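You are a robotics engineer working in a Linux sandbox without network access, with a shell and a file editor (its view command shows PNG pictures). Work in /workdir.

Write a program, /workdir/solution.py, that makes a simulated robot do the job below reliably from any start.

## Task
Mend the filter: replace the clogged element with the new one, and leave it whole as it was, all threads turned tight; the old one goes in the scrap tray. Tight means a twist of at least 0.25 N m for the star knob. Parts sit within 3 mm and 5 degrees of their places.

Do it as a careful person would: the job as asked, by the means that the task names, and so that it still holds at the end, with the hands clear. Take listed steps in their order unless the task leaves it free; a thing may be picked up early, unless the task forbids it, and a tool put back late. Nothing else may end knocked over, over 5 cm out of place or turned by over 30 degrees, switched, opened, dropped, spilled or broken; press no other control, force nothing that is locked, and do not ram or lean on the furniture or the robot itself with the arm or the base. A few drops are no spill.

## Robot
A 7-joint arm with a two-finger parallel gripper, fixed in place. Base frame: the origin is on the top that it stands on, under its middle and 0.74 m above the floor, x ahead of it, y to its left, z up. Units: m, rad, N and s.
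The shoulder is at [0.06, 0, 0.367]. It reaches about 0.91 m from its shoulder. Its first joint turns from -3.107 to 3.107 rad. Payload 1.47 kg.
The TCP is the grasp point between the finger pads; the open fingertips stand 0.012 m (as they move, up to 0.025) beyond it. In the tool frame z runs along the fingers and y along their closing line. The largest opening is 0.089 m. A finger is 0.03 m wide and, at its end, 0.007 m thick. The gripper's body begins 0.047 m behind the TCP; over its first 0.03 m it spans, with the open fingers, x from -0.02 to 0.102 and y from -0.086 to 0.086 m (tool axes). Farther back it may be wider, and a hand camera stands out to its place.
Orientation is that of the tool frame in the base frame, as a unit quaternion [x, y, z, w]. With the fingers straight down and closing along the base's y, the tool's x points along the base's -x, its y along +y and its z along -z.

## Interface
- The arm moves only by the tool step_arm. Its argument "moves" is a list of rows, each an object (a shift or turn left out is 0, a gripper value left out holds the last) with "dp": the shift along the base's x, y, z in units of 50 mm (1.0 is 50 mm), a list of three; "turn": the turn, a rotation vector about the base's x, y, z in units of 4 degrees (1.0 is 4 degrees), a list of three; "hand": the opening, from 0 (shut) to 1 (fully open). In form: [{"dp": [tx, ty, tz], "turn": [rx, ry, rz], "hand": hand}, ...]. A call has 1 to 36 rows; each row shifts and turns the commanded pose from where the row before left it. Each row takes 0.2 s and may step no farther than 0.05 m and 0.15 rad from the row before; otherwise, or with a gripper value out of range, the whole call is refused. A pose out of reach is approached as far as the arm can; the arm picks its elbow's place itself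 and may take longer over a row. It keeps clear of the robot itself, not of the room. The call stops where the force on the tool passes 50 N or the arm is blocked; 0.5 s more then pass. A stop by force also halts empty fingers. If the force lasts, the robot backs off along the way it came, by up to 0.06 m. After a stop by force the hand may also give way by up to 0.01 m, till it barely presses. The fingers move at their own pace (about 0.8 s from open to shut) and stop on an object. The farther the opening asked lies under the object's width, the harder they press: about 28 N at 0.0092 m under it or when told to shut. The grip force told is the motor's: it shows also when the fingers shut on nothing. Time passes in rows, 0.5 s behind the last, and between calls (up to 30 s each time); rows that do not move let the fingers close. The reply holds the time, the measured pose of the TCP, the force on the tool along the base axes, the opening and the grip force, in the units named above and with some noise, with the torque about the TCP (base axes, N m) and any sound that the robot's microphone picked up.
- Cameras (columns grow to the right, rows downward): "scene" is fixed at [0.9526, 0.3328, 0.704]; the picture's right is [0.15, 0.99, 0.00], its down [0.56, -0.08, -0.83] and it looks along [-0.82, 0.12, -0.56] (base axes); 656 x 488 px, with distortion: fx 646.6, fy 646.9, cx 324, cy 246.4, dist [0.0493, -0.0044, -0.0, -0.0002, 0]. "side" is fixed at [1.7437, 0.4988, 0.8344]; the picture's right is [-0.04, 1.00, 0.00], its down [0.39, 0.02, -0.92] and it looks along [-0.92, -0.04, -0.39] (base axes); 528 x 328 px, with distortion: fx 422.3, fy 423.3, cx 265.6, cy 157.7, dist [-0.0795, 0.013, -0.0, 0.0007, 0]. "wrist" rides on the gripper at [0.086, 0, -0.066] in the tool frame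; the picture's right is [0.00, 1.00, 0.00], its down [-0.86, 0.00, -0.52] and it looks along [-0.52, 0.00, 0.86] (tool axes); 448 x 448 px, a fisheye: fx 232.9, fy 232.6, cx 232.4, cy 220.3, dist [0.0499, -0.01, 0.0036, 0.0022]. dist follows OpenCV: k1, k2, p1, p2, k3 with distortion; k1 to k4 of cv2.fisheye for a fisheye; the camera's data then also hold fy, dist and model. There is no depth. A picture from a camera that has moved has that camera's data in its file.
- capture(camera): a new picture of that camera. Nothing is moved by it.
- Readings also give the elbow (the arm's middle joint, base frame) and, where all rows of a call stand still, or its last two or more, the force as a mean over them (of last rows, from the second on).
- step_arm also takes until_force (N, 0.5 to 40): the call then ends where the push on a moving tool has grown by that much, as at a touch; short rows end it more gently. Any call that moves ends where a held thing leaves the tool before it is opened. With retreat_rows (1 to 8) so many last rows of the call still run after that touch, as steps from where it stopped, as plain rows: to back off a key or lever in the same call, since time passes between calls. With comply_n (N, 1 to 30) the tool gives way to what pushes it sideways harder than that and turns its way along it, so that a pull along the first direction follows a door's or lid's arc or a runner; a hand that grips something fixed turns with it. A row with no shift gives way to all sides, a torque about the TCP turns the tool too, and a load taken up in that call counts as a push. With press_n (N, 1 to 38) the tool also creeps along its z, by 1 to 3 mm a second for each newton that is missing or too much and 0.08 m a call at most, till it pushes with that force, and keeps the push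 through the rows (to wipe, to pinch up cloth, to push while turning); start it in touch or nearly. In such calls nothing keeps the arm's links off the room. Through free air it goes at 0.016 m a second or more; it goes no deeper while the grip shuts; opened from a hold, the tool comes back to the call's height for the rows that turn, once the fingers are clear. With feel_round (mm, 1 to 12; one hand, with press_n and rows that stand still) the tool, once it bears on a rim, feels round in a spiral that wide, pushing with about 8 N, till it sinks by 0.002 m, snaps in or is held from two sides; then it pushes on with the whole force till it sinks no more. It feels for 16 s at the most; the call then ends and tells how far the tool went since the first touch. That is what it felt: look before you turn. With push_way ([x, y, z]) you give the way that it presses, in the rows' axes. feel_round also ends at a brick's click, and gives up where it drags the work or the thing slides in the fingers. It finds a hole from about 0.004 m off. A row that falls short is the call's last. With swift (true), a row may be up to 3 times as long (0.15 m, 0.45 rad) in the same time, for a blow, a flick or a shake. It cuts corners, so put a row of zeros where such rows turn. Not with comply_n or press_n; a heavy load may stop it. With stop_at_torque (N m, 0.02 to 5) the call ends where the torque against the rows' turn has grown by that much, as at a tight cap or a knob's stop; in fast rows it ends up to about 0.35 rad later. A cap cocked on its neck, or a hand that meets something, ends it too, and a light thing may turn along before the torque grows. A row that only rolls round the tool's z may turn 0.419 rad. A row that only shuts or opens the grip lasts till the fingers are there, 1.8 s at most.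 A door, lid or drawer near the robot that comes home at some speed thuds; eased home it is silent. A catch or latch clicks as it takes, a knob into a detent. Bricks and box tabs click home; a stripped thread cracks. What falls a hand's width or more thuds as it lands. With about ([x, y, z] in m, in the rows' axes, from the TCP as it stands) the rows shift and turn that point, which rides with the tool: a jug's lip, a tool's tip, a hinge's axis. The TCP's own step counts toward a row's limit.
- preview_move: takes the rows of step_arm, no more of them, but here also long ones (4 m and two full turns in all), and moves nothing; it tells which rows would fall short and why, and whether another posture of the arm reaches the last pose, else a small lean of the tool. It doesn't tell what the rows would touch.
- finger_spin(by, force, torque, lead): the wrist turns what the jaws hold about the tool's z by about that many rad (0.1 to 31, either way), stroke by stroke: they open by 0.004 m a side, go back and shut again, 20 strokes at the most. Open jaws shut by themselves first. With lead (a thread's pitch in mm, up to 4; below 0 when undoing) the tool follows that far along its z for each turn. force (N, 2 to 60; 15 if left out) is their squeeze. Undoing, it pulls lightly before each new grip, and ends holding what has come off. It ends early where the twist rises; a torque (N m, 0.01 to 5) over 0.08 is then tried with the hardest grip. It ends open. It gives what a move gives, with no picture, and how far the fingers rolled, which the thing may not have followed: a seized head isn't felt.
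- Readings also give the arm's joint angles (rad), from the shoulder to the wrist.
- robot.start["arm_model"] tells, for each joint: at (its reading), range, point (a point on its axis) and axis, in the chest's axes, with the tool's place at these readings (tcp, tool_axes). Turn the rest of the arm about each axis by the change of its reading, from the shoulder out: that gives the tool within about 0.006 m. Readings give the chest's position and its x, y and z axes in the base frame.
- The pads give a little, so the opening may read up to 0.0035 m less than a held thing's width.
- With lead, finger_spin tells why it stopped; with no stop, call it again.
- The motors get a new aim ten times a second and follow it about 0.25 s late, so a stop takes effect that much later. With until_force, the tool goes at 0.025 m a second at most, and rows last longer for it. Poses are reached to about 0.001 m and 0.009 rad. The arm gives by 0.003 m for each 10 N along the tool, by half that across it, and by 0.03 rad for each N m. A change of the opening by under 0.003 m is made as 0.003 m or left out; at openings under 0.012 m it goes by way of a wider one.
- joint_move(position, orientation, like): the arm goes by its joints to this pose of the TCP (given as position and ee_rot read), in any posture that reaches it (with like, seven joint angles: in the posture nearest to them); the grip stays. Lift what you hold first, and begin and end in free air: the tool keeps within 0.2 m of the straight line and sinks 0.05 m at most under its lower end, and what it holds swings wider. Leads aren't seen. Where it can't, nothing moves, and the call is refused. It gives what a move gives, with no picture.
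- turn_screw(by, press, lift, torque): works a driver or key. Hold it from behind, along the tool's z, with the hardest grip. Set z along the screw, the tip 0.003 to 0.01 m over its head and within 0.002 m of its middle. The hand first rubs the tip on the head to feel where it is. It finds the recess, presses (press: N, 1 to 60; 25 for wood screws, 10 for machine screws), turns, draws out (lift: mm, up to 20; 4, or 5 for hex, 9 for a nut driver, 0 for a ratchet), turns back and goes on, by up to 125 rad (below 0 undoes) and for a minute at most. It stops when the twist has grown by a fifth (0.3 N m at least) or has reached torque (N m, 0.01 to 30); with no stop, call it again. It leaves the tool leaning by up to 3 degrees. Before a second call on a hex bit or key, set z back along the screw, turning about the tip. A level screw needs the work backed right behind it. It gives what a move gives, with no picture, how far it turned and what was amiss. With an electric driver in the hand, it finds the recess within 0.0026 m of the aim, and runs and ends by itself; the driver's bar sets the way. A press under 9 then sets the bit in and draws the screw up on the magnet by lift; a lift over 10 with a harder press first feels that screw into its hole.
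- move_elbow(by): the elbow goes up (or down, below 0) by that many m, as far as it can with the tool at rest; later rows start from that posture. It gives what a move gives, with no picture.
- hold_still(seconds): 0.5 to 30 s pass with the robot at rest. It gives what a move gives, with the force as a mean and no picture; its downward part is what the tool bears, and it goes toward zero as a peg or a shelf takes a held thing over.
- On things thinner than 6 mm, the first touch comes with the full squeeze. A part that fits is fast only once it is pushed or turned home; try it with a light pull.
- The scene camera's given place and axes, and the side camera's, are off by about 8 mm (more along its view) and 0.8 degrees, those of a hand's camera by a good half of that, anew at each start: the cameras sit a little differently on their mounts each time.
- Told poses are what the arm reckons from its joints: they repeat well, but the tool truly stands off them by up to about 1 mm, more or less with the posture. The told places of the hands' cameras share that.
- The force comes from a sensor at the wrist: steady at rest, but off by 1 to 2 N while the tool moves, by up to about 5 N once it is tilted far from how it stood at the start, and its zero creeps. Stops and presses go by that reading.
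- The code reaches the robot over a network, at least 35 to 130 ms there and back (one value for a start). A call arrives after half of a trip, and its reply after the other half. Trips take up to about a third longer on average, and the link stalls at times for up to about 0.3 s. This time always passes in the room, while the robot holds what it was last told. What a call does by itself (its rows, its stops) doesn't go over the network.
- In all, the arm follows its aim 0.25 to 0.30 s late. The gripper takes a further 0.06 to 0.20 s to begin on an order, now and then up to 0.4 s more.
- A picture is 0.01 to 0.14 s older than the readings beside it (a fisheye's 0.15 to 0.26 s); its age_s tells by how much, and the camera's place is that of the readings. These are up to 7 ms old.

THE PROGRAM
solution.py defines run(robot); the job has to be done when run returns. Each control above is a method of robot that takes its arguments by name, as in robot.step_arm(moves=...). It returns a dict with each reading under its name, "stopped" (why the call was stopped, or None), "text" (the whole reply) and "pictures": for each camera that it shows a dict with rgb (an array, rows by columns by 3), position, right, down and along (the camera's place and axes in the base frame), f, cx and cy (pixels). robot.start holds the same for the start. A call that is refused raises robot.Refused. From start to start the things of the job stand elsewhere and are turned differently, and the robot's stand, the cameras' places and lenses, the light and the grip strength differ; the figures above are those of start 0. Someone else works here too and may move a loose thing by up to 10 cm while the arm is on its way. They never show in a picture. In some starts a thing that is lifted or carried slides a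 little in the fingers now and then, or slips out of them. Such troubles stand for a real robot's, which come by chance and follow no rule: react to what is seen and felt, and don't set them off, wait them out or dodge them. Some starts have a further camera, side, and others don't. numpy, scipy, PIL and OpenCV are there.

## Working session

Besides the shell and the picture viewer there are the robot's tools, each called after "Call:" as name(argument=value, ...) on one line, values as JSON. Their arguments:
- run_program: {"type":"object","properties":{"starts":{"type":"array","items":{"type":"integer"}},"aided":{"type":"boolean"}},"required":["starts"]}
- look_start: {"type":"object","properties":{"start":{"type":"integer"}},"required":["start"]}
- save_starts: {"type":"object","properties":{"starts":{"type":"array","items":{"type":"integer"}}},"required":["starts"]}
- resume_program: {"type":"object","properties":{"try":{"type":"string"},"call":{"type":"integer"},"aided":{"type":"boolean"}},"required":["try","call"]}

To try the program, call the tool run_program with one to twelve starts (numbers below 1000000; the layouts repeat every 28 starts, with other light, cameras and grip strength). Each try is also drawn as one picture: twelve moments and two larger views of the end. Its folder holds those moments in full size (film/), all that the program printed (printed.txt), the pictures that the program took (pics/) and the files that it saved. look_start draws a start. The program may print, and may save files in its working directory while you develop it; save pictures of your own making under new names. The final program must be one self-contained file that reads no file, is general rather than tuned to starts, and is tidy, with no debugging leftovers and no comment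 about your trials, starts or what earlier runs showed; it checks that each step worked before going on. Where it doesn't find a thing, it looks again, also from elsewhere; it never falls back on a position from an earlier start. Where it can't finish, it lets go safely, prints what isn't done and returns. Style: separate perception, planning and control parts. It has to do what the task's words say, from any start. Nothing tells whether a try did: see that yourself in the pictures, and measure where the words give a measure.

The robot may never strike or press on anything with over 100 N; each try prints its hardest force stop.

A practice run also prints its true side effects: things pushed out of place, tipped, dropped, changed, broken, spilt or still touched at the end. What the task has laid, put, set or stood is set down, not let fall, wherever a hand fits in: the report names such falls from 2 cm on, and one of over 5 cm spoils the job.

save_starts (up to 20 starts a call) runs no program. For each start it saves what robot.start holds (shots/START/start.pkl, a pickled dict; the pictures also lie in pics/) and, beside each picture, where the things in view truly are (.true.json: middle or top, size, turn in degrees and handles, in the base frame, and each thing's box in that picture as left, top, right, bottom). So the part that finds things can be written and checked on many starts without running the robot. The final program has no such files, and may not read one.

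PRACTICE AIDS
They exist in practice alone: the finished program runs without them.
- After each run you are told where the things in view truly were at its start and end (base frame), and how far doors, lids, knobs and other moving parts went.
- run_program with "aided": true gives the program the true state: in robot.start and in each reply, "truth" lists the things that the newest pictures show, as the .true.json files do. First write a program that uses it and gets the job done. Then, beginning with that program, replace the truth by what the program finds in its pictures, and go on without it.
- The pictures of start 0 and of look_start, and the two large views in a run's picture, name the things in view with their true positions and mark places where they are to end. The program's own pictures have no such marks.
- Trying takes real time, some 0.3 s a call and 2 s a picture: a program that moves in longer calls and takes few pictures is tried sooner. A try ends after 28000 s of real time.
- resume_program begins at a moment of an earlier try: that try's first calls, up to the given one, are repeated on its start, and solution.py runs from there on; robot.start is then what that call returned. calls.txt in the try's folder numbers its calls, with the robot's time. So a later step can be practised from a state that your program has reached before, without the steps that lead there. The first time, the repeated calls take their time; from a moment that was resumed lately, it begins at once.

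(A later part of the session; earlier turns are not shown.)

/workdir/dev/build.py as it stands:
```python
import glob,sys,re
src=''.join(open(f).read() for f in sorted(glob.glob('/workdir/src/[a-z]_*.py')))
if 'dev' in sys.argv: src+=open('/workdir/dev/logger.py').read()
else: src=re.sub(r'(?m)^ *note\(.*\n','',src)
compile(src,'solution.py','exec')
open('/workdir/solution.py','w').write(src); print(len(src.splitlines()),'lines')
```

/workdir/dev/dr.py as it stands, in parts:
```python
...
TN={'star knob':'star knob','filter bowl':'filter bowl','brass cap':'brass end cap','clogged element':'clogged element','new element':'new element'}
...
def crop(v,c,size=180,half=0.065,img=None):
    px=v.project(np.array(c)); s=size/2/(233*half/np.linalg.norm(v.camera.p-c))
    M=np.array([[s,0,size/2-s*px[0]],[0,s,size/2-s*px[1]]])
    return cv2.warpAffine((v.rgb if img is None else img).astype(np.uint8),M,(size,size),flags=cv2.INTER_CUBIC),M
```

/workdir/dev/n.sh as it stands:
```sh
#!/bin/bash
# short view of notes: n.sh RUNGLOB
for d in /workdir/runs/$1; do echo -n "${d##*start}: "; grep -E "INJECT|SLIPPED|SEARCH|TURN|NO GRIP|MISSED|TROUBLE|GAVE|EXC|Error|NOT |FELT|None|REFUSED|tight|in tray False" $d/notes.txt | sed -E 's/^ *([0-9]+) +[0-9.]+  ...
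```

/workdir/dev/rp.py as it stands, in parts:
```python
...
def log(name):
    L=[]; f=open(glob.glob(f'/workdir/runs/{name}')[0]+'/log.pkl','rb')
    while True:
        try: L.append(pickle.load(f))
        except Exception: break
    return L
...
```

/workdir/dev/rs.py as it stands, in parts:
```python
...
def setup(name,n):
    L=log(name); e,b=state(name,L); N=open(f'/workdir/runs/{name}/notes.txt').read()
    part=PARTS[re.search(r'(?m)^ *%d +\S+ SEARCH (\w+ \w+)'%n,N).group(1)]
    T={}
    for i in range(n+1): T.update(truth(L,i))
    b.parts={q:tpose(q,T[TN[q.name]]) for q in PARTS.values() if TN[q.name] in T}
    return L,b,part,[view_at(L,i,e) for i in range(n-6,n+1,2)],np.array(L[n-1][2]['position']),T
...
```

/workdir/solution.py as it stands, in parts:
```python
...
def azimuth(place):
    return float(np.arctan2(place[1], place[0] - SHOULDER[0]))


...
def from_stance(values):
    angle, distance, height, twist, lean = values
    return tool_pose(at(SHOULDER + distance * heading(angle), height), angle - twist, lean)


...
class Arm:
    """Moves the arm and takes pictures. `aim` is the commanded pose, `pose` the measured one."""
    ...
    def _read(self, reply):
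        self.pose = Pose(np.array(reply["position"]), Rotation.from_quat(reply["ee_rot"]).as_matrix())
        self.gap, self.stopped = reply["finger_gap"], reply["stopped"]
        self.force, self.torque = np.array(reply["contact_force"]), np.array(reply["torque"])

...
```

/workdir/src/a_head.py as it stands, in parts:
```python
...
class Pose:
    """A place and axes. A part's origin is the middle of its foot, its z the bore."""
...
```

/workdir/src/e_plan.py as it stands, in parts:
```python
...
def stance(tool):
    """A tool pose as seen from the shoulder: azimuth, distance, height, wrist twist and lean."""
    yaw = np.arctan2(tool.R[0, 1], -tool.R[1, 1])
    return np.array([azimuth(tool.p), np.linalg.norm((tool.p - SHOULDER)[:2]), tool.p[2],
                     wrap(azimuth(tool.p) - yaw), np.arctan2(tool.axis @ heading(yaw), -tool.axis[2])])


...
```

Call:
run_program(starts=[148,149,150,151,152,153,154,155,156,157], aided=true)

```text
start 148: the program ran to its end; ended at 305 s after 179 calls; force stops 0; side effects: none; picture: runs/029_start148/film.png
truly, at the start (base frame, m): new element middle [0.604, 0.392, 0.04], turned 20.0 degrees; filter bowl middle [0.438, 0.41, 0.092], turned 45.0 degrees; star knob middle [0.438, 0.41, 0.156], turned 45.0 degrees; scrap tray top [0.269, 0.269, 0.004], turned 45.0 degrees
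truly, at the end (base frame, m): new element middle [0.604, 0.392, 0.04], turned 20.0 degrees; brass end cap middle [0.438, 0.41, 0.13], turned 45.0 degrees; filter bowl middle [0.54, 0.292, 0.029], turned 2.0 degrees; star knob middle [0.678, 0.232, 0.012], turned -160.0 degrees; clogged element middle [0.438, 0.41, 0.08], turned 45.0 degrees; scrap tray top [0.269, 0.269, 0.004], turned 45.0 degrees; scrap tray middle [0.269, 0.269, 0.018], turned 45.0 degrees
Stopped, since the arm did not get through: out of reach. Not done: take the bowl off; take the brass cap off; put the clogged element in the scrap tray; fit the new element; fit the brass cap; fit the bowl; screw the star knob on tight.

start 149: the program ran to its end; ended at 406 s after 210 calls; force stops 0; side effects: none; picture: runs/029_start149/film.png
truly, at the start (base frame, m): new element middle [0.278, -0.73, 0.04], turned -46.0 degrees; filter bowl middle [0.23, -0.6, 0.092], turned -90.0 degrees; star knob middle [0.23, -0.6, 0.156], turned -90.0 degrees; scrap tray top [0.25, -0.38, 0.004], turned -90.0 degrees
truly, at the end (base frame, m): new element middle [0.335, -0.693, 0.022], turned -59.0 degrees; brass end cap middle [0.351, -0.531, 0.01], turned -62.0 degrees; filter bowl middle [0.093, -0.47, 0.052], turned -86.0 degrees; star knob middle [0.09, -0.59, 0.012], turned 21.0 degrees; clogged element middle [0.266, -0.415, 0.044], turned -69.0 degrees; scrap tray top [0.25, -0.38, 0.004], turned -90.0 degrees; coolant filter leaflet middle [0.513, -0.667, 0.133], turned -95.0 degrees; scrap tray middle [0.25, -0.38, 0.018], turned -90.0 degrees
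Stopped, since the hand finds no way to pick up the fallen new element. Not done: fit the new element; fit the brass cap; fit the bowl; screw the star knob on tight.

start 150: the program ran to its end; ended at 399 s after 194 calls; force stops 0; side effects: none; picture: runs/029_start150/film.png
truly, at the start (base frame, m): new element middle [0.266, 0.686, 0.04], turned -111.0 degrees; filter bowl middle [0.191, 0.516, 0.092], turned 45.0 degrees; star knob middle [0.191, 0.516, 0.156], turned 45.0 degrees; scrap tray top [0.021, 0.375, 0.004], turned 45.0 degrees
truly, at the end (base frame, m): new element middle [0.266, 0.686, 0.04], turned -111.0 degrees; brass end cap middle [0.191, 0.516, 0.13], turned 45.0 degrees; filter bowl middle [0.359, 0.507, 0.029], turned 29.0 degrees; star knob middle [0.296, 0.41, 0.012], turned -105.0 degrees; clogged element middle [0.191, 0.516, 0.08], turned 45.0 degrees; scrap tray top [0.021, 0.375, 0.004], turned 45.0 degrees
Stopped, since the arm did not get through: out of reach. Not done: take the bowl off; take the brass cap off; put the clogged element in the scrap tray; fit the new element; fit the brass cap; fit the bowl; screw the star knob on tight.

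start 151: the program ran to its end; ended at 595 s after 340 calls; force stops 0; side effects: cf bowl on the floor; picture: runs/029_start151/film.png
truly, at the start (base frame, m): new element middle [0.262, 0.316, 0.04], turned 114.0 degrees; filter bowl middle [0.23, 0.45, 0.092], turned -90.0 degrees; star knob middle [0.23, 0.45, 0.156], turned -90.0 degrees; scrap tray top [0.25, 0.67, 0.004], turned -90.0 degrees
truly, at the end (base frame, m): new element middle [0.23, 0.45, 0.08], turned 126.0 degrees; brass end cap middle [0.229, 0.45, 0.13], turned -97.0 degrees; filter bowl middle [-1.199, 1.14, -0.711], turned -53.0 degrees; star knob middle [0.06, 0.41, 0.012], turned 46.0 degrees; clogged element middle [0.253, 0.669, 0.044], turned -176.0 degrees; scrap tray top [0.252, 0.671, 0.004], turned -89.0 degrees; coolant filter leaflet middle [0.472, 0.56, 0.133], turned -88.0 degrees; scrap tray middle [0.252, 0.671, 0.018], turned -89.0 degrees
Stopped, since the filter bowl was not found. Not done: fit the bowl; screw the star knob on tight.

start 152: the program ran to its end; ended at 617 s after 317 calls; force stops 0; side effects: cf bowl on the floor; picture: runs/029_start152/film.png
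truly, at the start (base frame, m): new element middle [0.71, -0.259, 0.04], turned 87.0 degrees; filter bowl middle [0.587, -0.262, 0.092], turned -45.0 degrees; star knob middle [0.587, -0.262, 0.156], turned -45.0 degrees; scrap tray top [0.445, -0.092, 0.004], turned -45.0 degrees; scrap tray middle [0.445, -0.092, 0.018], turned -45.0 degrees
truly, at the end (base frame, m): new element middle [0.587, -0.262, 0.08], turned 79.0 degrees; brass end cap middle [0.587, -0.261, 0.13], turned 81.0 degrees; filter bowl middle [0.408, -0.594, -0.711], turned 10.0 degrees; star knob middle [0.574, -0.354, 0.012], turned 154.0 degrees; clogged element middle [0.481, -0.105, 0.044], turned -32.0 degrees; scrap tray top [0.445, -0.092, 0.004], turned -45.0 degrees; coolant filter leaflet middle [0.806, -0.108, 0.133], turned -36.0 degrees
Stopped, since the filter bowl was not found. Not done: fit the bowl; screw the star knob on tight.

start 153: the program ran to its end; ended at 698 s after 342 calls; force stops 0; side effects: none; picture: runs/029_start153/film.png
truly, at the start (base frame, m): new element middle [0.049, 0.653, 0.04], turned -52.0 degrees; filter bowl middle [0.127, 0.509, 0.092], turned -135.0 degrees; star knob middle [0.127, 0.509, 0.156], turned -135.0 degrees; scrap tray top [0.297, 0.65, 0.004], turned -135.0 degrees; coolant filter leaflet middle [0.386, 0.409, 0.133], turned -142.0 degrees; scrap tray middle [0.297, 0.65, 0.018], turned -135.0 degrees
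truly, at the end (base frame, m): new element middle [0.127, 0.509, 0.08], turned -55.0 degrees; filter bowl middle [0.128, 0.51, 0.092], turned -135.0 degrees; star knob middle [0.127, 0.509, 0.156], turned -86.0 degrees; clogged element middle [0.325, 0.657, 0.044], turned -150.0 degrees; scrap tray top [0.297, 0.65, 0.004], turned -135.0 degrees; coolant filter leaflet middle [0.386, 0.409, 0.133], turned -142.0 degrees; scrap tray middle [0.297, 0.65, 0.018], turned -135.0 degrees
The filter is mended.

start 154: the program ran to its end; ended at 669 s after 338 calls; force stops 0; side effects: none; picture: runs/029_start154/film.png
truly, at the start (base frame, m): new element middle [0.148, 0.671, 0.04], turned -166.0 degrees; filter bowl middle [0.27, 0.55, 0.092], turned 90.0 degrees; star knob middle [0.27, 0.55, 0.156], turned 90.0 degrees; scrap tray top [0.25, 0.33, 0.004], turned 90.0 degrees; coolant filter leaflet middle [-0.095, 0.558, 0.133], turned 95.0 degrees
truly, at the end (base frame, m): new element middle [0.27, 0.549, 0.08], turned 174.0 degrees; filter bowl middle [0.27, 0.55, 0.092], turned 90.0 degrees; star knob middle [0.27, 0.55, 0.156], turned 143.0 degrees; clogged element middle [0.25, 0.333, 0.044], turned 47.0 degrees; scrap tray top [0.25, 0.33, 0.004], turned 90.0 degrees; scrap tray middle [0.25, 0.33, 0.018], turned 90.0 degrees; coolant filter leaflet middle [-0.095, 0.558, 0.133], turned 95.0 degrees
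The filter is mended.

start 155: the program ran to its end; ended at 703 s after 353 calls; force stops 0; side effects: cf old was dropped, not set down; picture: runs/029_start155/film.png
truly, at the start (base frame, m): new element middle [0.119, -0.455, 0.04], turned -152.0 degrees; filter bowl middle [0.23, -0.6, 0.092], turned -90.0 degrees; star knob middle [0.23, -0.6, 0.156], turned -90.0 degrees; scrap tray top [0.25, -0.38, 0.004], turned -90.0 degrees
truly, at the end (base frame, m): new element middle [0.23, -0.601, 0.08], turned -149.0 degrees; filter bowl middle [0.23, -0.6, 0.092], turned -177.0 degrees; star knob middle [0.23, -0.6, 0.156], turned -151.0 degrees; clogged element middle [0.209, -0.373, 0.025], turned 0.0 degrees; scrap tray top [0.249, -0.379, 0.004], turned -90.0 degrees; scrap tray middle [0.249, -0.379, 0.018], turned -90.0 degrees; coolant filter leaflet middle [0.584, -0.569, 0.133], turned -80.0 degrees
The filter is mended.

start 156: the program ran to its end; ended at 625 s after 346 calls; force stops 0; side effects: cf knob on the floor; cf bowl was dropped, not set down; cf cap was dropped, not set down; picture: runs/029_start156/film.png
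truly, at the start (base frame, m): new element middle [0.308, -0.161, 0.04], turned -175.0 degrees; filter bowl middle [0.509, -0.269, 0.092], turned 135.0 degrees; star knob middle [0.509, -0.269, 0.156], turned 135.0 degrees; scrap tray top [0.651, -0.438, 0.004], turned 135.0 degrees; coolant filter leaflet middle [0.319, -0.399, 0.133], turned 137.0 degrees
truly, at the end (base frame, m): new element middle [0.509, -0.269, 0.08], turned -168.0 degrees; filter bowl middle [0.51, -0.268, 0.092], turned -14.0 degrees; star knob middle [0.525, -0.349, -0.728], turned -78.0 degrees; clogged element middle [0.637, -0.406, 0.044], turned 131.0 degrees; scrap tray top [0.651, -0.438, 0.004], turned 135.0 degrees; coolant filter leaflet middle [0.319, -0.399, 0.133], turned 137.0 degrees
Stopped, since the star knob was not found. Not done: screw the star knob on tight.

start 157: the program ran to its end; ended at 561 s after 309 calls; force stops 0; side effects: cf bowl on the floor; picture: runs/029_start157/film.png
truly, at the start (base frame, m): new element middle [0.735, -0.314, 0.04], turned 7.0 degrees; filter bowl middle [0.552, -0.297, 0.092], turned -45.0 degrees; star knob middle [0.552, -0.297, 0.156], turned -45.0 degrees; scrap tray top [0.41, -0.127, 0.004], turned -45.0 degrees; scrap tray middle [0.41, -0.127, 0.018], turned -45.0 degrees; coolant filter leaflet middle [0.794, -0.054, 0.133], turned -57.0 degrees
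truly, at the end (base frame, m): new element middle [0.551, -0.297, 0.08], turned 1.0 degrees; brass end cap middle [0.552, -0.297, 0.13], turned -47.0 degrees; filter bowl middle [0.176, -0.395, -0.711], turned 129.0 degrees; star knob middle [0.542, -0.555, 0.012], turned 164.0 degrees; clogged element middle [0.415, -0.128, 0.044], turned -76.0 degrees; scrap tray top [0.405, -0.121, 0.004], turned -43.0 degrees; scrap tray middle [0.405, -0.121, 0.018], turned -43.0 degrees
Stopped, since the filter bowl was not found. Not done: fit the bowl; screw the star knob on tight.
```

```bash
cd /workdir && dev/n.sh '029*' 100; echo; cat runs/029_start148/notes.txt | tail -20; cat runs/029_start150/notes.txt | tail -20; cat dev/calls.py dev/rs.py
```

```text
148: 74 INJECT knob travel 19 27|77 SLIPPED knob [0.5159 0.3120 0.2426]|96 SEARCH knob t0|102 INJECT bowl travel 5 8|105 SLIPPED bowl [0.5282 0.2910 0.2489]|114 SEARCH bowl t91|115 TURN bowl [91.28 0] [76.50 -35] r0.57 pinch 0.080|136 SEARCH bowl t180|137 TURN bowl [180 90] [0 55] r0.55 pinch 0.038|157 SEARCH bowl t93|177 TROUBLE the hand finds no way to pick up the fallen bowl|178 GAVE UP the arm did not get through: out of reach|
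149: 72 INJECT knob draw 3 4|75 SLIPPED knob [0.2304 -0.5992 0.2343]|85 SEARCH knob t0|112 INJECT bowl travel 1 10|115 SLIPPED bowl [0.1768 -0.5606 0.3151]|124 SEARCH bowl t5|177 INJECT new travel 3 10|180 SLIPPED new [0.2779 -0.7255 0.2948]|189 SEARCH new t90|189 TROUBLE the hand finds no way to pick up the fallen new|199 SEARCH new t92|199 TROUBLE the hand finds no way to pick up the fallen new|209 SEARCH new t92|209 TROUBLE the hand finds no way to pick up the fallen new|209 GAVE UP the hand finds no way to pick up the fallen new|
150: 74 INJECT knob travel 15 19|77 SLIPPED knob [0.2998 0.4151 0.2417]|96 SEARCH knob t180|97 TURN knob [180 90] [-27.23 55] r0.61 pinch 0.017|118 SEARCH knob t87|119 TURN knob [87.52 11.46] [58.77 -35] r0.49 pinch 0.017|140 SEARCH knob t0|146 INJECT bowl travel 7 9|149 SLIPPED bowl [0.3595 0.5062 0.2170]|158 SEARCH bowl t89|159 TURN bowl [89.30 8.59] [-73.46 -20] r0.60 pinch 0.038|180 SEARCH bowl t180|181 TURN bowl [180 90] [0 55] r0.58 pinch 0.038|193 GAVE UP the arm did not get through: out of reach|
151: 74 INJECT knob travel 0 22|77 SLIPPED knob [0.2225 0.4506 0.2423]|87 SEARCH knob t0|109 NOT BARE|112 NOT BARE|115 NOT BARE|130 NOT BARE|157 NOT BARE|184 SEARCH clogged t0|194 NOT BARE|221 SEARCH clogged t0|287 INJECT bowl travel 8 11|290 SLIPPED bowl [0.2296 0.4501 0.3156]|299 SEARCH bowl None None|309 SEARCH bowl None None|319 SEARCH bowl None None|329 SEARCH bowl None None|339 SEARCH bowl None None|339 GAVE UP the bowl was not found|
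152: 74 INJECT knob travel 11 20|77 SLIPPED knob [0.5105 -0.3369 0.2413]|86 SEARCH knob t180|87 TURN knob [180 90] [-6.69 55] r0.73 pinch 0.017|107 SEARCH knob t89|108 TURN knob [89.44 11.46] [31.35 45] r0.54 pinch 0.017|128 SEARCH knob t0|132 INJECT bowl draw 11 31|135 SLIPPED bowl [0.5864 -0.2623 0.2200]|144 SEARCH bowl t0|214 INJECT cap travel 1 24|217 SLIPPED cap [0.6253 -0.1639 0.1943]|226 SEARCH cap t0|238 FELT [2.29 -0.31 -0.75] None|254 INJECT bowl travel 1 11|257 SLIPPED bowl [0.4056 -0.2838 0.2353]|266 SEARCH bowl None None|276 SEARCH bowl None None|286 SEARCH bowl None None|296 SEARCH bowl None None|306 SEARCH bowl None None|316 SEARCH bowl None None|316 GAVE UP the bowl was not found|
153: 133 INJECT new travel 2 11|136 SLIPPED new [0.0485 0.6516 0.2565]|145 SEARCH new t0|173 FELT [0.35 -2.55 -0.95] None|189 INJECT bowl travel 0 11|192 SLIPPED bowl [-0.0253 0.4278 0.1964]|201 SEARCH bowl t0|225 MISSED knob 00|226 NO GRIP knob [0.4539 -0.2438 -0.3000]|235 SEARCH knob t0|243 INJECT knob travel 10 22|246 SLIPPED knob [0.0830 0.5514 0.2420]|255 SEARCH knob t50|256 TURN knob [50.16 0] [-13.42 -25] r0.57 pinch 0.017|276 SEARCH knob t0|289 NOT CAUGHT|335 tight True |
154: 74 INJECT knob travel 6 18|77 SLIPPED knob [0.1996 0.5557 0.2416]|86 SEARCH knob t0|88 TROUBLE the hand finds no room to take the knob|97 SEARCH knob t0|128 INJECT cap draw 6 11|131 SLIPPED cap [0.2706 0.5502 0.2174]|140 SEARCH cap None None|160 SEARCH cap t2|176 INJECT clogged draw 16 30|179 SLIPPED clogged [0.2696 0.5496 0.2305]|188 SEARCH clogged t0|217 INJECT new travel 2 11|220 SLIPPED new [0.1487 0.6719 0.2566]|229 SEARCH new t0|331 tight True |
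155: 74 INJECT knob travel 16 21|77 SLIPPED knob [0.0874 -0.5905 0.2424]|86 SEARCH knob t180|87 TURN knob [180 90] [-13.93 55] r0.64 pinch 0.017|107 SEARCH knob t90|108 TURN knob [90.57 0] [-30.83 55] r0.53 pinch 0.017|128 SEARCH knob t0|134 INJECT bowl travel 5 8|137 SLIPPED bowl [0.3677 -0.5368 0.2500]|146 SEARCH bowl t90|147 TURN bowl [90 90] [84.27 0] r0.59 pinch 0.038|167 SEARCH bowl t89|168 TURN bowl [90 8.59] [-147.27 -15] r0.65 pinch 0.038|189 SEARCH bowl t0|207 INJECT clogged travel 3 7|210 SLIPPED clogged [0.2651 -0.4131 0.2894]|219 SEARCH clogged t90|223 look new None [000 000]|232 SEARCH new t0|260 FELT [-1.03 1.67 -0.40] stopped in row 3: it sank and bears again, or is held from two sides; th|279 FELT [-0.70 1.58 3.52] stopped in row 3: it sank and bears again, or is held from two sides; the|300 NOT CAUGHT|346 tight True |
156: 104 INJECT cap travel 2 8|107 SLIPPED cap [0.5682 -0.1260 0.2313]|116 SEARCH cap t0|160 INJECT new travel 1 11|163 SLIPPED new [0.3088 -0.1623 0.2135]|172 SEARCH new t0|197 INJECT cap travel 4 10|200 SLIPPED cap [0.5671 -0.1255 0.2306]|209 SEARCH cap t0|234 INJECT bowl travel 4 11|237 SLIPPED bowl [0.4837 -0.1310 0.3153]|256 SEARCH bowl t90|257 TURN bowl [90.02 0] [-72.28 25] r0.27 pinch 0.080|278 SEARCH bowl t0|303 INJECT knob travel 10 24|306 SLIPPED knob [0.5741 -0.2063 0.2412]|315 SEARCH knob None None|325 SEARCH knob None None|335 SEARCH knob None None|345 SEARCH knob None None|345 GAVE UP the knob was not found|
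157: 74 INJECT knob travel 11 21|77 SLIPPED knob [0.4813 -0.3585 0.2432]|86 SEARCH knob t0|116 INJECT clogged travel 0 7|119 SLIPPED clogged [0.5156 -0.2268 0.2893]|138 SEARCH clogged t90|139 TURN clogged [89.98 0] [79.36 50] r0.55 pinch 0.064|160 SEARCH clogged t0|192 INJECT new travel 2 10|195 SLIPPED new [0.7347 -0.3120 0.2509]|204 SEARCH new t0|229 INJECT cap travel 0 10|232 SLIPPED cap [0.6281 -0.1563 0.1499]|241 SEARCH cap t0|266 INJECT bowl travel 7 10|269 SLIPPED bowl [0.5511 -0.2965 0.3153]|278 SEARCH bowl None None|288 SEARCH bowl None None|298 SEARCH bowl None None|308 SEARCH bowl None None|308 GAVE UP the bowl was not found|

 18  21.9 calibrated [0.4381 0.4111 0.1440] 0.692
 18  21.9 survey [0.4381 0.4111 0.1440] [0.2697 0.2736 0.0000] [0.6040 0.3919 0.0000]
 71 121.6 undone 9 0.038 [-0.2384 -0.8065 0.0000]
 74 128.5 INJECT star knob travel 19 27
 77 131.9 SLIPPED star knob [0.5159 0.3120 0.2426]
 96 165.1 SEARCH star knob [0.6771 0.2322 0.0123] 0.000
102 188.4 INJECT filter bowl travel 5 8
105 191.8 SLIPPED filter bowl [0.5282 0.2910 0.2489]
114 203.6 SEARCH filter bowl [0.5815 0.2087 0.0296] 91.275
115 203.6 TURN filter bowl [91.28 0.00] [76.50 -35.00] r0.57 pinch 0.080
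125 235.9 stand filter bowl -0.000 [-0.01 56.17]
136 252.6 SEARCH filter bowl [0.5296 0.2925 0.0520] 180.000
137 252.6 TURN filter bowl [180.00 90.00] [0.00 55.00] r0.55 pinch 0.038
146 284.7 stand filter bowl 0.000 [118.36 -35.00]
157 295.4 SEARCH filter bowl [0.5394 0.2943 0.0306] 93.331
177 295.4 TROUBLE the hand finds no way to pick up the fallen filter bowl
178 303.9 GAVE UP the arm did not get through: out of reach
 18  22.3 survey [0.1900 0.5161 0.1440] [0.0245 0.3753 0.0000] [0.2640 0.6855 0.0000]
 71 125.4 undone 9 0.038 [0.4856 0.5996 0.0000]
 74 131.5 INJECT star knob travel 15 19
 77 134.8 SLIPPED star knob [0.2998 0.4151 0.2417]
 96 171.3 SEARCH star knob [0.5103 0.4279 0.0124] 180.000
 97 171.3 TURN star knob [180.00 90.00] [-27.23 55.00] r0.61 pinch 0.017
106 200.3 stand star knob 0.002 [-118.23 -35.01]
118 220.9 SEARCH star knob [0.2997 0.4156 0.0173] 87.521
119 220.9 TURN star knob [87.52 11.46] [58.77 -35.00] r0.49 pinch 0.017
129 254.8 stand star knob 0.000 [-0.00 40.90]
140 271.4 SEARCH star knob [0.2965 0.4091 0.0123] 0.000
146 299.9 INJECT filter bowl travel 7 9
149 303.4 SLIPPED filter bowl [0.3595 0.5062 0.2170]
158 316.0 SEARCH filter bowl [0.3051 0.5514 0.0287] 89.299
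159 316.0 TURN filter bowl [89.30 8.59] [-73.46 -20.00] r0.60 pinch 0.038
168 341.4 stand filter bowl 0.000 [-60.62 60.76]
180 360.9 SEARCH filter bowl [0.3635 0.4978 0.0520] 180.000
181 360.9 TURN filter bowl [180.00 90.00] [0.00 55.00] r0.58 pinch 0.038
190 392.7 stand filter bowl 0.002 [-58.53 -34.85]
193 397.9 GAVE UP the arm did not get through: out of reach
import sys,pickle,glob,numpy as np
f=open(glob.glob(f'/workdir/runs/{sys.argv[1]}')[0]+'/log.pkl','rb'); L=[]
while True:
    try: L.append(pickle.load(f))
    except Exception: break
a=int(sys.argv[2]); b=int(sys.argv[3]) if len(sys.argv)>3 else len(L)
if a<0: a+=len(L)
for i in range(a,min(b+1,len(L))):
    n,k,r=L[i]
    if isinstance(r,str): print(i,n,'REFUSED',r[:200]); continue
    if n=='capture':
        print(i,'cap',k['camera'],*['| %s %s t%s'%(t['name'].split()[-1][:4],t['centre'],t['tilt']) for t in r.get('truth',[]) if 'centre' in t and len(sys.argv)>4 and any(w in t['name'] for w in sys.argv[4:])]); continue
    if 'position' not in r: print(i,n,r['text'][:150]); continue
    print(i,n[:4],len(k.get('moves',[])),{x:y for x,y in k.items() if x not in('moves','position','orientation','like')} or '',r['time'],r['position'],'q7 %.2f'%r['joint angles'][6],'F',r['contact_force'],'T',r['torque'][2],r['finger_gap'],r['grasp_force'],(r['stopped'] or '')[:45],*[l[:90] for l in r['text'].split('\n') if any(w in l for w in('sound','reach','heard','felt'))])
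# re-do the searches of a run offline: rs.py RUN CALL...   (CALL = number of a SEARCH note)
exec(open('/workdir/dev/dr.py').read())
def tpose(part,t):
    c=np.array(t['centre'])
    return Pose(c-part.height/2*UP) if t['tilt']<10 else part.resting(np.radians(t['tilt']),np.radians(t['yaw']+90)).shifted(at(c,0))
def setup(name,n):
    L=log(name); e,b=state(name,L); N=open(f'/workdir/runs/{name}/notes.txt').read()
    part=PARTS[re.search(r'(?m)^ *%d +\S+ SEARCH (\w+ \w+)'%n,N).group(1)]
    T={}
    for i in range(n+1): T.update(truth(L,i))
    b.parts={q:tpose(q,T[TN[q.name]]) for q in PARTS.values() if TN[q.name] in T}
    return L,b,part,[view_at(L,i,e) for i in range(n-6,n+1,2)],np.array(L[n-1][2]['position']),T
if __name__=='__main__' and len(sys.argv)>1 and sys.argv[0].endswith('rs.py'):
  for arg in sys.argv[1:]:
    name,n=arg.split(':'); name=os.path.basename(glob.glob('/workdir/runs/'+name)[0])
    L,b,part,V,place,T=setup(name,int(n)); t=T[TN[part.name]]; t0=time.time()
    F=sorted(part_fits(part,V,place,0.3,b),key=lambda f:-f[1]); seen=[]
    for p,s in F:
        if all(np.linalg.norm(p.p-q.p)>0.008 or p.axis@q.axis<0.9 for q,_ in seen): seen.append((p,s))
    print(arg,part.name,'true t%d'%t['tilt'],t['centre'],'base %.0f'%np.degrees(b.base.yaw),*['| %.2f t%d %s'%(s,np.degrees(p.tilt),((part.middle(p)-t['centre'])*1e3).round().astype(int)) for p,s in seen[:3]],'%.0fs'%(time.time()-t0))
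    pose=b.parts[part]=F[0][0]
    if not b.on_rod(pose) and not b.stands(part):
        t0=time.time(); G=turning_grips(b,FALLEN[part] if pose.tilt>.5 else part,pose)
        print('   grips',len(G),*[(np.degrees(stance(g[0])[3:]).round(),round(g[1].pinch_z,3),round(np.degrees(g[3]))) for g in G[:2]],'%.1fs'%(time.time()-t0))
```

```bash
cd /workdir && python3 dev/rs.py '029*148:114' '029*148:136' '029*148:157' '029*150:158' '029*150:180' '029*149:189' '029*149:199'; python3 dev/calls.py '029*148' 155 180 bowl | cut -c1-220; python3 dev/calls.py '029*150' 186 195 bowl | cut -c1-220; cat dev/dr.py
```

```text
029*148:114 filter bowl true t90 [0.582, 0.208, 0.029] base 44 | 0.74 t91 [-1  1  1] | 0.49 t91 [-1  1  1] | 0.23 t93 [-2  1  2] 3s
   grips 403 (array([ 77., -35.]), np.float64(0.08), 0) (array([ 77., -30.]), np.float64(0.08), 0) 0.4s
029*148:136 filter bowl true t0 [0.53, 0.292, 0.052] base 44 | 0.83 t180 [0 1 0] | 0.75 t0 [-1  1  0] | 0.13 t10 [-91 115  42] 3s
   grips 2292 (array([ 0., 55.]), np.float64(0.038), 90) (array([ 0., 55.]), np.float64(0.024), 90) 2.8s
029*148:157 filter bowl true t90 [0.54, 0.292, 0.029] base 44 | 0.67 t90 [0 2 0] | 0.59 t86 [-1  4 -2] | 0.33 t180 [-2  6 23] 3s
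   grips 370 (array([-62.,  45.]), np.float64(0.066), 0) (array([-63.,  45.]), np.float64(0.08), 0) 0.4s
029*150:158 filter bowl true t90 [0.306, 0.552, 0.029] base 46 | 0.82 t88 [-1 -1 -1] | 0.54 t90 [ 0 -2  0] | 0.19 t0 [ 17 -14  23] 3s
   grips 306 (array([-74., -15.]), np.float64(0.038), 9) (array([-74., -20.]), np.float64(0.038), 9) 0.4s
029*150:180 filter bowl true t0 [0.364, 0.498, 0.052] base 46 | 0.83 t180 [0 0 0] | 0.78 t0 [-1  0  0] | 0.19 t6 [-185   17   61] 3s
   grips 2331 (array([ 0., 55.]), np.float64(0.038), 90) (array([ 0., 55.]), np.float64(0.024), 90) 2.6s
029*149:189 new element true t90 [0.335, -0.693, 0.022] base 90 | 0.72 t92 [1 0 1] | 0.69 t90 [1 0 0] | 0.30 t90 [ 4 -4  0] 6s
   grips 0 0.3s
029*149:199 new element true t90 [0.335, -0.693, 0.022] base 90 | 0.63 t93 [0 1 2] | 0.52 t85 [ 0  1 -2] | 0.34 t90 [0 1 0] 7s
   grips 0 0.3s
155 cap wrist | bowl [0.54, 0.292, 0.029] t90
156 step 6  295.4 [0.5219, 0.2874, 0.3281] q7 -1.35 F [0.3, -0.1, 0.3] T 0.01 0.0888 0.0  out of reach, approached as far as the arm can: row 1 (row 1: joint 6 at its end (1 is at 
157 cap wrist | bowl [0.54, 0.292, 0.029] t90
158 preview_move would fall short: row 2, 3, 4, 5, 6, 7, 8, 9 (row 2: joint 6 at its end (1 is at the shoulder); short by 0.004 m and 0.122 rad; another posture of the
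159 preview_move would fall short: row 2, 3, 4, 5, 6, 7, 8, 9, 10 (row 2: joint 6 at its end (1 is at the shoulder); short by 0.004 m and 0.122 rad; another posture of
160 preview_move would fall short: row 2, 3, 4, 5, 6, 7, 8, 9 (row 2: joint 6 at its end (1 is at the shoulder); short by 0.004 m and 0.105 rad; another posture of the
161 preview_move would fall short: row 2, 3, 4, 5, 6, 7, 8, 9, 10 (row 2: joint 6 at its end (1 is at the shoulder); short by 0.004 m and 0.122 rad; another posture of
162 preview_move would fall short: row 1, 2, 3, 4, 5, 6, 7, 8 (row 1: joint 6 at its end (1 is at the shoulder); short by 0.002 m and 0.052 rad; another posture of the
163 preview_move would fall short: row 1, 2, 3, 4, 5, 6, 7 (row 1: joint 6 at its end (1 is at the shoulder); short by 0.002 m and 0.052 rad; another posture of the ar
164 preview_move would fall short: row 2, 3, 4, 5, 6, 7, 8, 9, 10 (row 2: joint 6 at its end (1 is at the shoulder); short by 0.004 m and 0.122 rad; another posture of
165 preview_move would fall short: row 2, 3, 4, 5, 6, 7, 8, 9, 10, 11 (row 2: joint 6 at its end (1 is at the shoulder); short by 0.004 m and 0.122 rad; another postur
166 preview_move would fall short: row 2, 3, 4, 5, 6, 7 (row 2: joint 6 at its end (1 is at the shoulder); short by 0.003 m and 0.105 rad; another posture of the arm r
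167 preview_move would fall short: row 1, 2, 3, 4, 5, 6, 7, 8, 9, 10, 11, 12 (row 1: joint 6 at its end (1 is at the shoulder); short by 0.002 m and 0.07 rad; another 
168 preview_move would fall short: row 2, 3, 4, 5, 6, 7, 8, 9, 10, 11, 12, 13 (row 2: joint 6 at its end (1 is at the shoulder); short by 0.004 m and 0.122 rad; anothe
169 preview_move would fall short: row 2, 3, 4, 5, 6 (row 2: joint 6 at its end (1 is at the shoulder); short by 0.003 m and 0.105 rad; another posture of the arm reac
170 preview_move would fall short: row 1, 2, 3, 4, 5, 6, 7, 8, 9, 10, 11, 12, 13, 14 (row 1: joint 6 at its end (1 is at the shoulder); short by 0.002 m and 0.07 rad; 
171 preview_move would fall short: row 1, 2, 3, 4, 5, 6, 7, 8, 9, 10, 11, 12, 13, 14 (row 1: joint 6 at its end (1 is at the shoulder); short by 0.002 m and 0.07 rad; 
172 preview_move would fall short: row 8, 9, 10, 11, 12, 13, 14, 15, 16, 17, 18, 19, 20, 21, 22, 23, 24, 25, 26, 27, 28, 29, 30 (row 8: joint 6 at its end (1 is at the
173 preview_move would fall short: row 7, 8, 9, 10, 11, 12, 13, 14, 15, 16, 17, 18, 19, 20, 21, 22, 23, 24, 25, 26, 27, 28, 29, 30 (row 7: joint 6 at its end (1 is at 
174 preview_move would fall short: row 7, 8, 9, 10, 11, 12, 13, 14, 15, 16, 17, 18, 19, 20, 21, 22, 23, 24, 25, 26, 27, 28, 29, 30 (row 7: joint 6 at its end (1 is at 
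175 preview_move would fall short: row 8, 9, 10, 11, 12, 13, 14, 15, 16, 17, 18, 19, 20, 21, 22, 23, 24, 25, 26, 27, 28, 29, 30 (row 8: joint 6 at its end (1 is at the
176 preview_move would fall short: row 7, 8, 9, 10, 11, 12, 13, 14, 15, 16, 17, 18, 19, 20, 21, 22, 23, 24, 25, 26, 27, 28, 29, 30 (row 7: joint 6 at its end (1 is at 
177 preview_move would fall short: row 7, 8, 9, 10, 11, 12, 13, 14, 15, 16, 17, 18, 19, 20, 21, 22, 23, 24, 25, 26, 27, 28, 29, 30 (row 7: joint 6 at its end (1 is at 
178 step 36  303.9 [0.5251, 0.2879, 0.3273] q7 0.82 F [0.1, 0.0, 0.3] T 0.01 0.0888 0.1  out of reach, approached as far as the arm can: row 17 (row 17: joint 6 at its end (1 is a
179 step 2  304.7 [0.5232, 0.2864, 0.3361] q7 0.82 F [0.3, -0.1, 0.4] T 0.0 0.0888 0.1  out of reach, approached as far as the arm can: row 1 (row 1: joint 6 at its end (1 is at 
186 step 24  386.8 [0.3503, 0.5218, 0.135] q7 -0.84 F [-0.8, 0.7, -1.5] T 0.03 0.0576 27.5 
187 cap wrist | bowl [0.359, 0.507, 0.128] t90
188 step 2  388.2 [0.3506, 0.5213, 0.0763] q7 -0.81 F [-0.8, 0.5, -1.5] T 0.04 0.0576 27.8 
189 step 7 {'until_force': 3.0} 390.2 [0.3503, 0.5223, 0.0417] q7 -0.79 F [-0.7, 0.8, -1.6] T 0.03 0.0576 27.5 
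190 step 16 {'until_force': 3.0} 392.7 [0.3508, 0.5217, 0.0361] q7 -0.78 F [-0.8, 0.9, 0.1] T 0.06 0.0576 27.7 stopped in row 9: the force on the tool chang
191 step 1  394.2 [0.3508, 0.5217, 0.0361] q7 -0.78 F [-0.8, 0.4, 0.1] T 0.05 0.0861 0.1 
192 step 4  395.7 [0.3505, 0.5222, 0.1027] q7 -0.81 F [-0.6, 0.6, 0.1] T 0.03 0.0861 0.1 
193 step 36  397.9 [0.3484, 0.5166, 0.3294] q7 -0.88 F [-0.8, 0.6, -0.1] T 0.06 0.089 0.0  out of reach, approached as far as the arm can: row 8 (row 8: the arm is stretched; short 
194 step 3  399.2 [0.3268, 0.4768, 0.4088] q7 -0.88 F [-0.7, 0.7, -0.3] T 0.04 0.089 0.2 
# dropped-part samples of run 026
exec(open('/workdir/dev/rp.py').read())
import os,re
PARTS={p.name:p for p in (KNOB,BOWL,CAP,OLD,NEW)}
TN={'star knob':'star knob','filter bowl':'filter bowl','brass cap':'brass end cap','clogged element':'clogged element','new element':'new element'}
def state(name,L):
    f=f'/tmp/st_{name}.pkl'
    if not os.path.exists(f):
        W=[i for i in range(len(L)) if L[i][0]=='capture' and L[i][1]['camera']=='wrist'][:8]
        V=[view_at(L,i) for i in W]; sc=next(i for i in range(len(L)) if L[i][0]=='capture')
        pl=find_filter([view_at(L,sc)])[0]; pl=find_filter(V[:4],pl,0.1,0.25)[0]
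        e,k,sh=calibrate(V,pl); ch=BenchMap(V[:4],k.p); lf=ch.leaflet(); tr=find_tray(V[:4],k.p,0.5)
        pickle.dump((e,k.p,(lf.p,lf.R),(tr.p,tr.R),W),open(f,'wb'))
    e,p,lf,tr,W=pickle.load(open(f,'rb'))
    V=[view_at(L,i,e) for i in W[:4]]; b=Bench(find_base(V,at(p,0)),BenchMap(V,p),Pose(*lf)); b.tray=Pose(*tr)
    return e,b
def samples(pat='026_*',want=None):
    for d in sorted(glob.glob('/workdir/runs/'+pat)):
        name=os.path.basename(d); L=log(name); N=open(d+'/notes.txt').read(); st=None
        for m in re.finditer(r'(\d+) +\S+ HIGH (.*)',N):
            part=PARTS[m.group(2).strip()]
            if want and part not in want: continue
            st=st or state(name,L); e,b=st
            n=int(m.group(1)); caps=[i for i in range(n+1,min(n+22,len(L))) if L[i][0]=='capture' and L[i][1]['camera']=='wrist']
            T={}
            for i in range(n,min(n+11,len(L))): T.update(truth(L,i))
            low=caps[5:9] if len(caps)>=9 and caps[8]-caps[5]==6 else []
            yield dict(name=name[-3:],part=part,bench=b,T=T,t=T.get(TN[part.name]),high=[view_at(L,i,e) for i in caps[:4]],low=[view_at(L,i,e) for i in low],near=np.array(L[n][2]['position']))
def crop(v,c,size=180,half=0.065,img=None):
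    px=v.project(np.array(c)); s=size/2/(233*half/np.linalg.norm(v.camera.p-c))
    M=np.array([[s,0,size/2-s*px[0]],[0,s,size/2-s*px[1]]])
    return cv2.warpAffine((v.rgb if img is None else img).astype(np.uint8),M,(size,size),flags=cv2.INTER_CUBIC),M
```

```bash
cd /workdir && cat > /tmp/j.py <<'E'
exec(open('/workdir/dev/dr.py').read())
for name,a,b in (('029_start148',113,158),('029_start150',178,195)):
    L=log(name)
    for i in range(a,min(b,len(L))):
        n,k,r=L[i]
        if isinstance(r,dict) and 'joint angles' in r:
            P=Pose(np.array(r['position']),Rotation.from_quat(r['ee_rot']).as_matrix()); s=stance(P)
            print(i,len(k.get('moves',[])),np.round(r['joint angles'],2),np.round(r['elbow'],2),'r%.2f z%.2f tw%.0f ln%.0f'%(s[1],s[2],*np.degrees(s[3:])),(r['stopped'] or '')[:200] if 'reach' in (r['stopped'] or '') else '')
print([ (j['range']) for j in L[0][2]['arm_model']['joints']] if 'joints' in L[0][2]['arm_model'] else L[0][2]['arm_model'])
L=log('029_start148'); print(L[158][2]['text'])
E
python3 /tmp/j.py
```

```text
113 6 [ 0.13  0.3   0.49  1.7  -0.15  1.18 -2.25] [0.18 0.04 0.63] r0.55 z0.33 tw-135 ln-0 
116 36 [ 0.16  0.6  -0.06  1.47  0.59  1.41  0.9 ] [0.27 0.03 0.58] r0.57 z0.25 tw76 ln-35 
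117 5 [ 0.16  0.78 -0.04  1.52  0.62  1.21  0.79] [0.3  0.04 0.54] r0.57 z0.13 tw76 ln-35 
118 20 [ 0.15  1.   -0.02  1.45  0.65  1.08  0.71] [0.33 0.04 0.48] r0.57 z0.03 tw76 ln-35 
119 1 [ 0.15  0.99 -0.02  1.46  0.65  1.08  0.71] [0.33 0.04 0.48] r0.57 z0.03 tw76 ln-35 
121 31 [ 1.52  1.08 -1.19  2.45 -0.48 -1.1   1.13] [0.12 0.27 0.49] r0.55 z0.18 tw-0 ln56 
123 2 [ 1.47  1.26 -1.05  2.39 -0.3  -1.17  1.13] [0.13 0.28 0.43] r0.55 z0.13 tw0 ln56 
124 7 [ 1.44  1.33 -0.97  2.34 -0.2  -1.18  1.11] [0.14 0.28 0.41] r0.55 z0.09 tw0 ln56 
125 16 [ 1.43  1.36 -0.96  2.33 -0.19 -1.18  1.12] [0.14 0.28 0.4 ] r0.55 z0.08 tw0 ln56 
126 1 [ 1.43  1.36 -0.96  2.33 -0.19 -1.18  1.12] [0.14 0.28 0.4 ] r0.55 z0.08 tw0 ln56 
127 4 [ 1.49  1.19 -1.1   2.42 -0.36 -1.14  1.13] [0.13 0.28 0.45] r0.55 z0.15 tw0 ln56 
128 32 [ 1.45  0.51 -1.12  1.66  0.48  1.27  2.04] [0.13 0.16 0.61] r0.55 z0.33 tw135 ln0 
129 3 [ 1.46  0.51 -1.12  1.67  0.48  1.27  2.04] [0.12 0.16 0.61] r0.55 z0.33 tw135 ln0 
131 6 [ 1.25  0.38 -0.83  1.68  0.29  1.22  0.59] [0.14 0.12 0.63] r0.55 z0.33 tw45 ln0 
133 6 [ 1.06  0.32 -0.58  1.69  0.18  1.19 -0.91] [0.15 0.1  0.63] r0.55 z0.33 tw-45 ln-0 
135 6 [ 0.89  0.29 -0.38  1.69  0.12  1.18 -2.44] [0.16 0.09 0.63] r0.55 z0.33 tw-135 ln-0 
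138 31 [ 1.47  0.52 -0.86  2.28  2.87  0.47 -2.51] [0.12 0.17 0.6 ] r0.55 z0.17 tw0 ln55 
139 20 [ 1.39  0.84 -0.73  2.22  3.01  0.68 -2.46] [0.14 0.23 0.53] r0.55 z0.07 tw0 ln55 
140 1 [ 1.39  0.84 -0.73  2.22  3.01  0.68 -2.46] [0.14 0.23 0.53] r0.55 z0.07 tw0 ln55 
142 32 [-0.33  1.17  1.06  1.44  2.65 -0.77 -1.05] [ 0.34 -0.05  0.46] r0.54 z0.13 tw118 ln-35 
144 2 [-0.32  1.28  1.02  1.42  2.59 -0.7  -1.07] [ 0.35 -0.05  0.42] r0.54 z0.07 tw119 ln-35 
145 7 [-0.3   1.36  1.    1.38  2.55 -0.67 -1.09] [ 0.35 -0.04  0.4 ] r0.54 z0.04 tw119 ln-35 
146 16 [-0.3   1.38  1.    1.37  2.54 -0.67 -1.1 ] [ 0.35 -0.04  0.4 ] r0.54 z0.03 tw119 ln-35 
147 1 [-0.3   1.38  1.    1.37  2.54 -0.67 -1.1 ] [ 0.35 -0.04  0.4 ] r0.54 z0.03 tw119 ln-35 
148 4 [-0.34  1.24  1.07  1.44  2.58 -0.74 -1.03] [ 0.34 -0.05  0.44] r0.54 z0.10 tw119 ln-35 
149 15 [ 0.38  1.1   0.89  0.47  2.4  -1.67 -0.61] [0.3  0.14 0.47] r0.55 z0.33 tw134 ln-4 
150 3 [ 0.41  1.07  0.73  0.48  2.54 -1.65 -0.64] [0.3  0.14 0.47] r0.55 z0.33 tw134 ln-3 
152 6 [ 0.41  1.07  0.73  0.48  2.54 -1.65 -0.64] [0.3  0.14 0.47] r0.55 z0.33 tw134 ln-3 
154 6 [ 0.4   1.08  0.76  0.48  2.52 -1.66 -1.03] [0.3  0.14 0.47] r0.55 z0.33 tw111 ln-3 
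156 6 [ 0.4   1.08  0.76  0.47  2.53 -1.67 -1.35] [0.3  0.14 0.47] r0.54 z0.33 tw93 ln-3 
179 6 [ 0.31  0.61  1.    1.48 -0.52  1.33 -2.05] [0.23 0.1  0.59] r0.59 z0.33 tw-135 ln-0 
182 31 [ 0.22  0.96  1.    2.35  0.44 -0.97 -0.95] [0.3  0.1  0.51] r0.58 z0.17 tw0 ln55 
183 20 [ 0.31  1.25  0.83  2.2   0.21 -1.08 -0.93] [0.32 0.13 0.42] r0.58 z0.07 tw0 ln55 
184 1 [ 0.31  1.25  0.83  2.21  0.2  -1.08 -0.93] [0.32 0.13 0.42] r0.58 z0.07 tw0 ln55 
186 24 [ 1.44  1.05 -0.35  1.09 -0.16  1.44 -0.84] [0.12 0.27 0.47] r0.60 z0.14 tw-59 ln-35 
188 2 [ 1.41  1.16 -0.33  1.06 -0.16  1.36 -0.81] [0.12 0.28 0.44] r0.60 z0.08 tw-58 ln-35 
189 7 [ 1.4   1.24 -0.31  1.01 -0.15  1.33 -0.79] [0.13 0.29 0.42] r0.60 z0.04 tw-58 ln-35 
190 16 [ 1.4   1.25 -0.31  1.   -0.16  1.33 -0.78] [0.13 0.29 0.41] r0.60 z0.04 tw-58 ln-35 
191 1 [ 1.4   1.25 -0.31  1.   -0.16  1.33 -0.78] [0.13 0.29 0.41] r0.60 z0.04 tw-58 ln-35 
192 4 [ 1.41  1.11 -0.32  1.07 -0.18  1.4  -0.81] [0.12 0.28 0.45] r0.60 z0.10 tw-58 ln-35 
193 36 [ 1.29  1.11 -0.32  0.37 -0.15  2.08 -0.88] [0.15 0.27 0.45] r0.59 z0.33 tw-49 ln-33 
194 3 [ 1.39  0.75 -0.33  0.78 -0.21  2.03 -0.88] [0.12 0.23 0.55] r0.55 z0.41 tw-49 ln-33 
{'at': [0.76463, 0.04887, 0.10036, 1.86314, -0.00646, 1.22889, -2.27696], 'range': [[-3.05433, 3.05433], [-2.02458, 2.05949], [-3.05433, 3.05433], [-0.05236, 3.15905], [-3.05433, 3.05433], [-1.65806, 3.10669], [-3.05433, 3.05433]], 'point': [[0.06, 0.0, 0.0], [0.06, 0.0, 0.0], [0.0703, 0.0099, 0.2927], [0.1043, 0.0498, 0.2901], [0.3304, 0.3153, 0.2487], [0.3304, 0.3153, 0.2487], [0.3797, 0.3733, 0.1517]], 'axis': [[0.0, 0.0, 1.0], [-0.6923, 0.7216, 0.0], [0.0352, 0.0338, 0.9988], [-0.761, 0.6487, 0.0049], [0.6101, 0.7183, -0.3343], [-0.7624, 0.6471, -0.0012], [0.0015, 0.0, -1.0]], 'slides': [False, False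, False, False, False, False, False], 'tcp': [0.3799, 0.3733, 0.0019], 'tool_axes': [[-1.0, -0.0024, -0.0015], [-0.0024, 1.0, 0.0], [0.0015, 0.0, -1.0]]}
would fall short: row 2, 3, 4, 5, 6, 7, 8, 9 (row 2: joint 6 at its end (1 is at the shoulder); short by 0.004 m and 0.122 rad; another posture of the arm reaches the last pose)
```

```bash
cd /workdir && cat > /tmp/k.py <<'E'
exec(open('/workdir/dev/rs.py').read())
rows=[]
for name,n in (('029_start148',114),('029_start148',136),('029_start150',158),('029_start150',180),('029_start149',189)):
    L,b,part,V,place,T=setup(name,n); c=np.array(T[TN[part.name]]['centre'])
    rows.append(np.hstack([crop(v,c,230,0.08)[0] for v in V]))
cv2.imwrite('/workdir/v.png',np.vstack(rows)[...,::-1])
E
python3 /tmp/k.py
```

```text
(no output)
```

View /workdir/v.png

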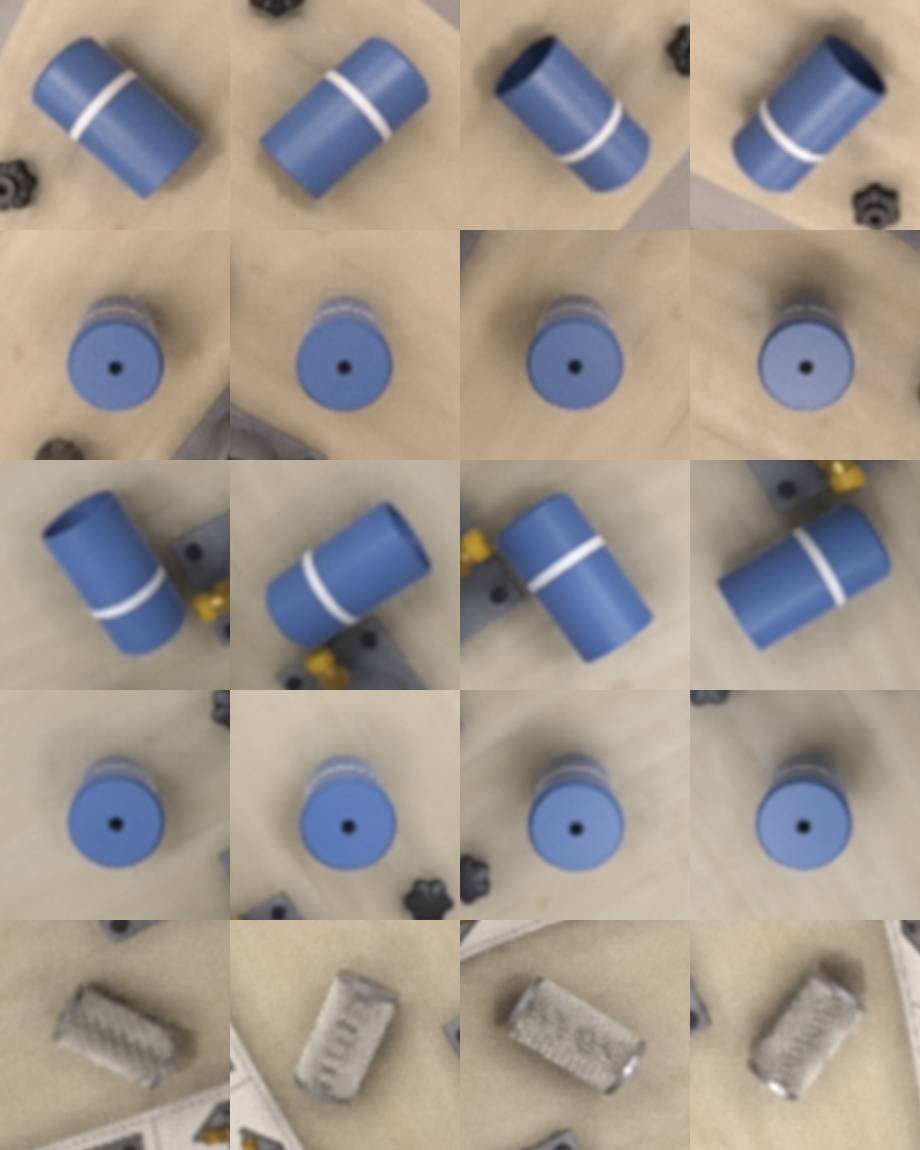

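```bash
cd /workdir && cp -r src src_v2 && python3 dev/build.py dev && cat >> solution.py <<'E'

def run(robot):
    arm = Arm.__new__(Arm); arm.robot = robot; arm._read(robot.start); arm.aim = arm.pose
    print(robot.start['joint angles'])
    a = azimuth(arm.pose.p)
    for r, z in ((0.5, 0.36), (0.42, 0.36), (0.42, 0.45), (0.6, 0.42)):
        target = from_stance([a, r, z, 0, 0])
        try:
            rep = robot.joint_move(position=target.p.tolist(), like=[a, 0.4, 0, 1.7, 0, 1.0, 0], orientation=Rotation.from_matrix(target.R).as_quat().tolist())
            print(r, z, rep['joint angles'], rep['stopped'], rep['time']); print(rep['text'][:600]); break
        except robot.Refused as e:
            print(r, z, 'refused', e)
E
head -5 runs/029_start148/calls.txt; grep -n "295.4" runs/029_start148/calls.txt | head -3
```

```text
1670 lines
1 0.1 s capture
2 6.8 s joint_move
3 8.0 s step_arm
4 8.0 s capture
5 9.9 s step_arm
156:156 295.4 s step_arm
157:157 295.4 s capture
```

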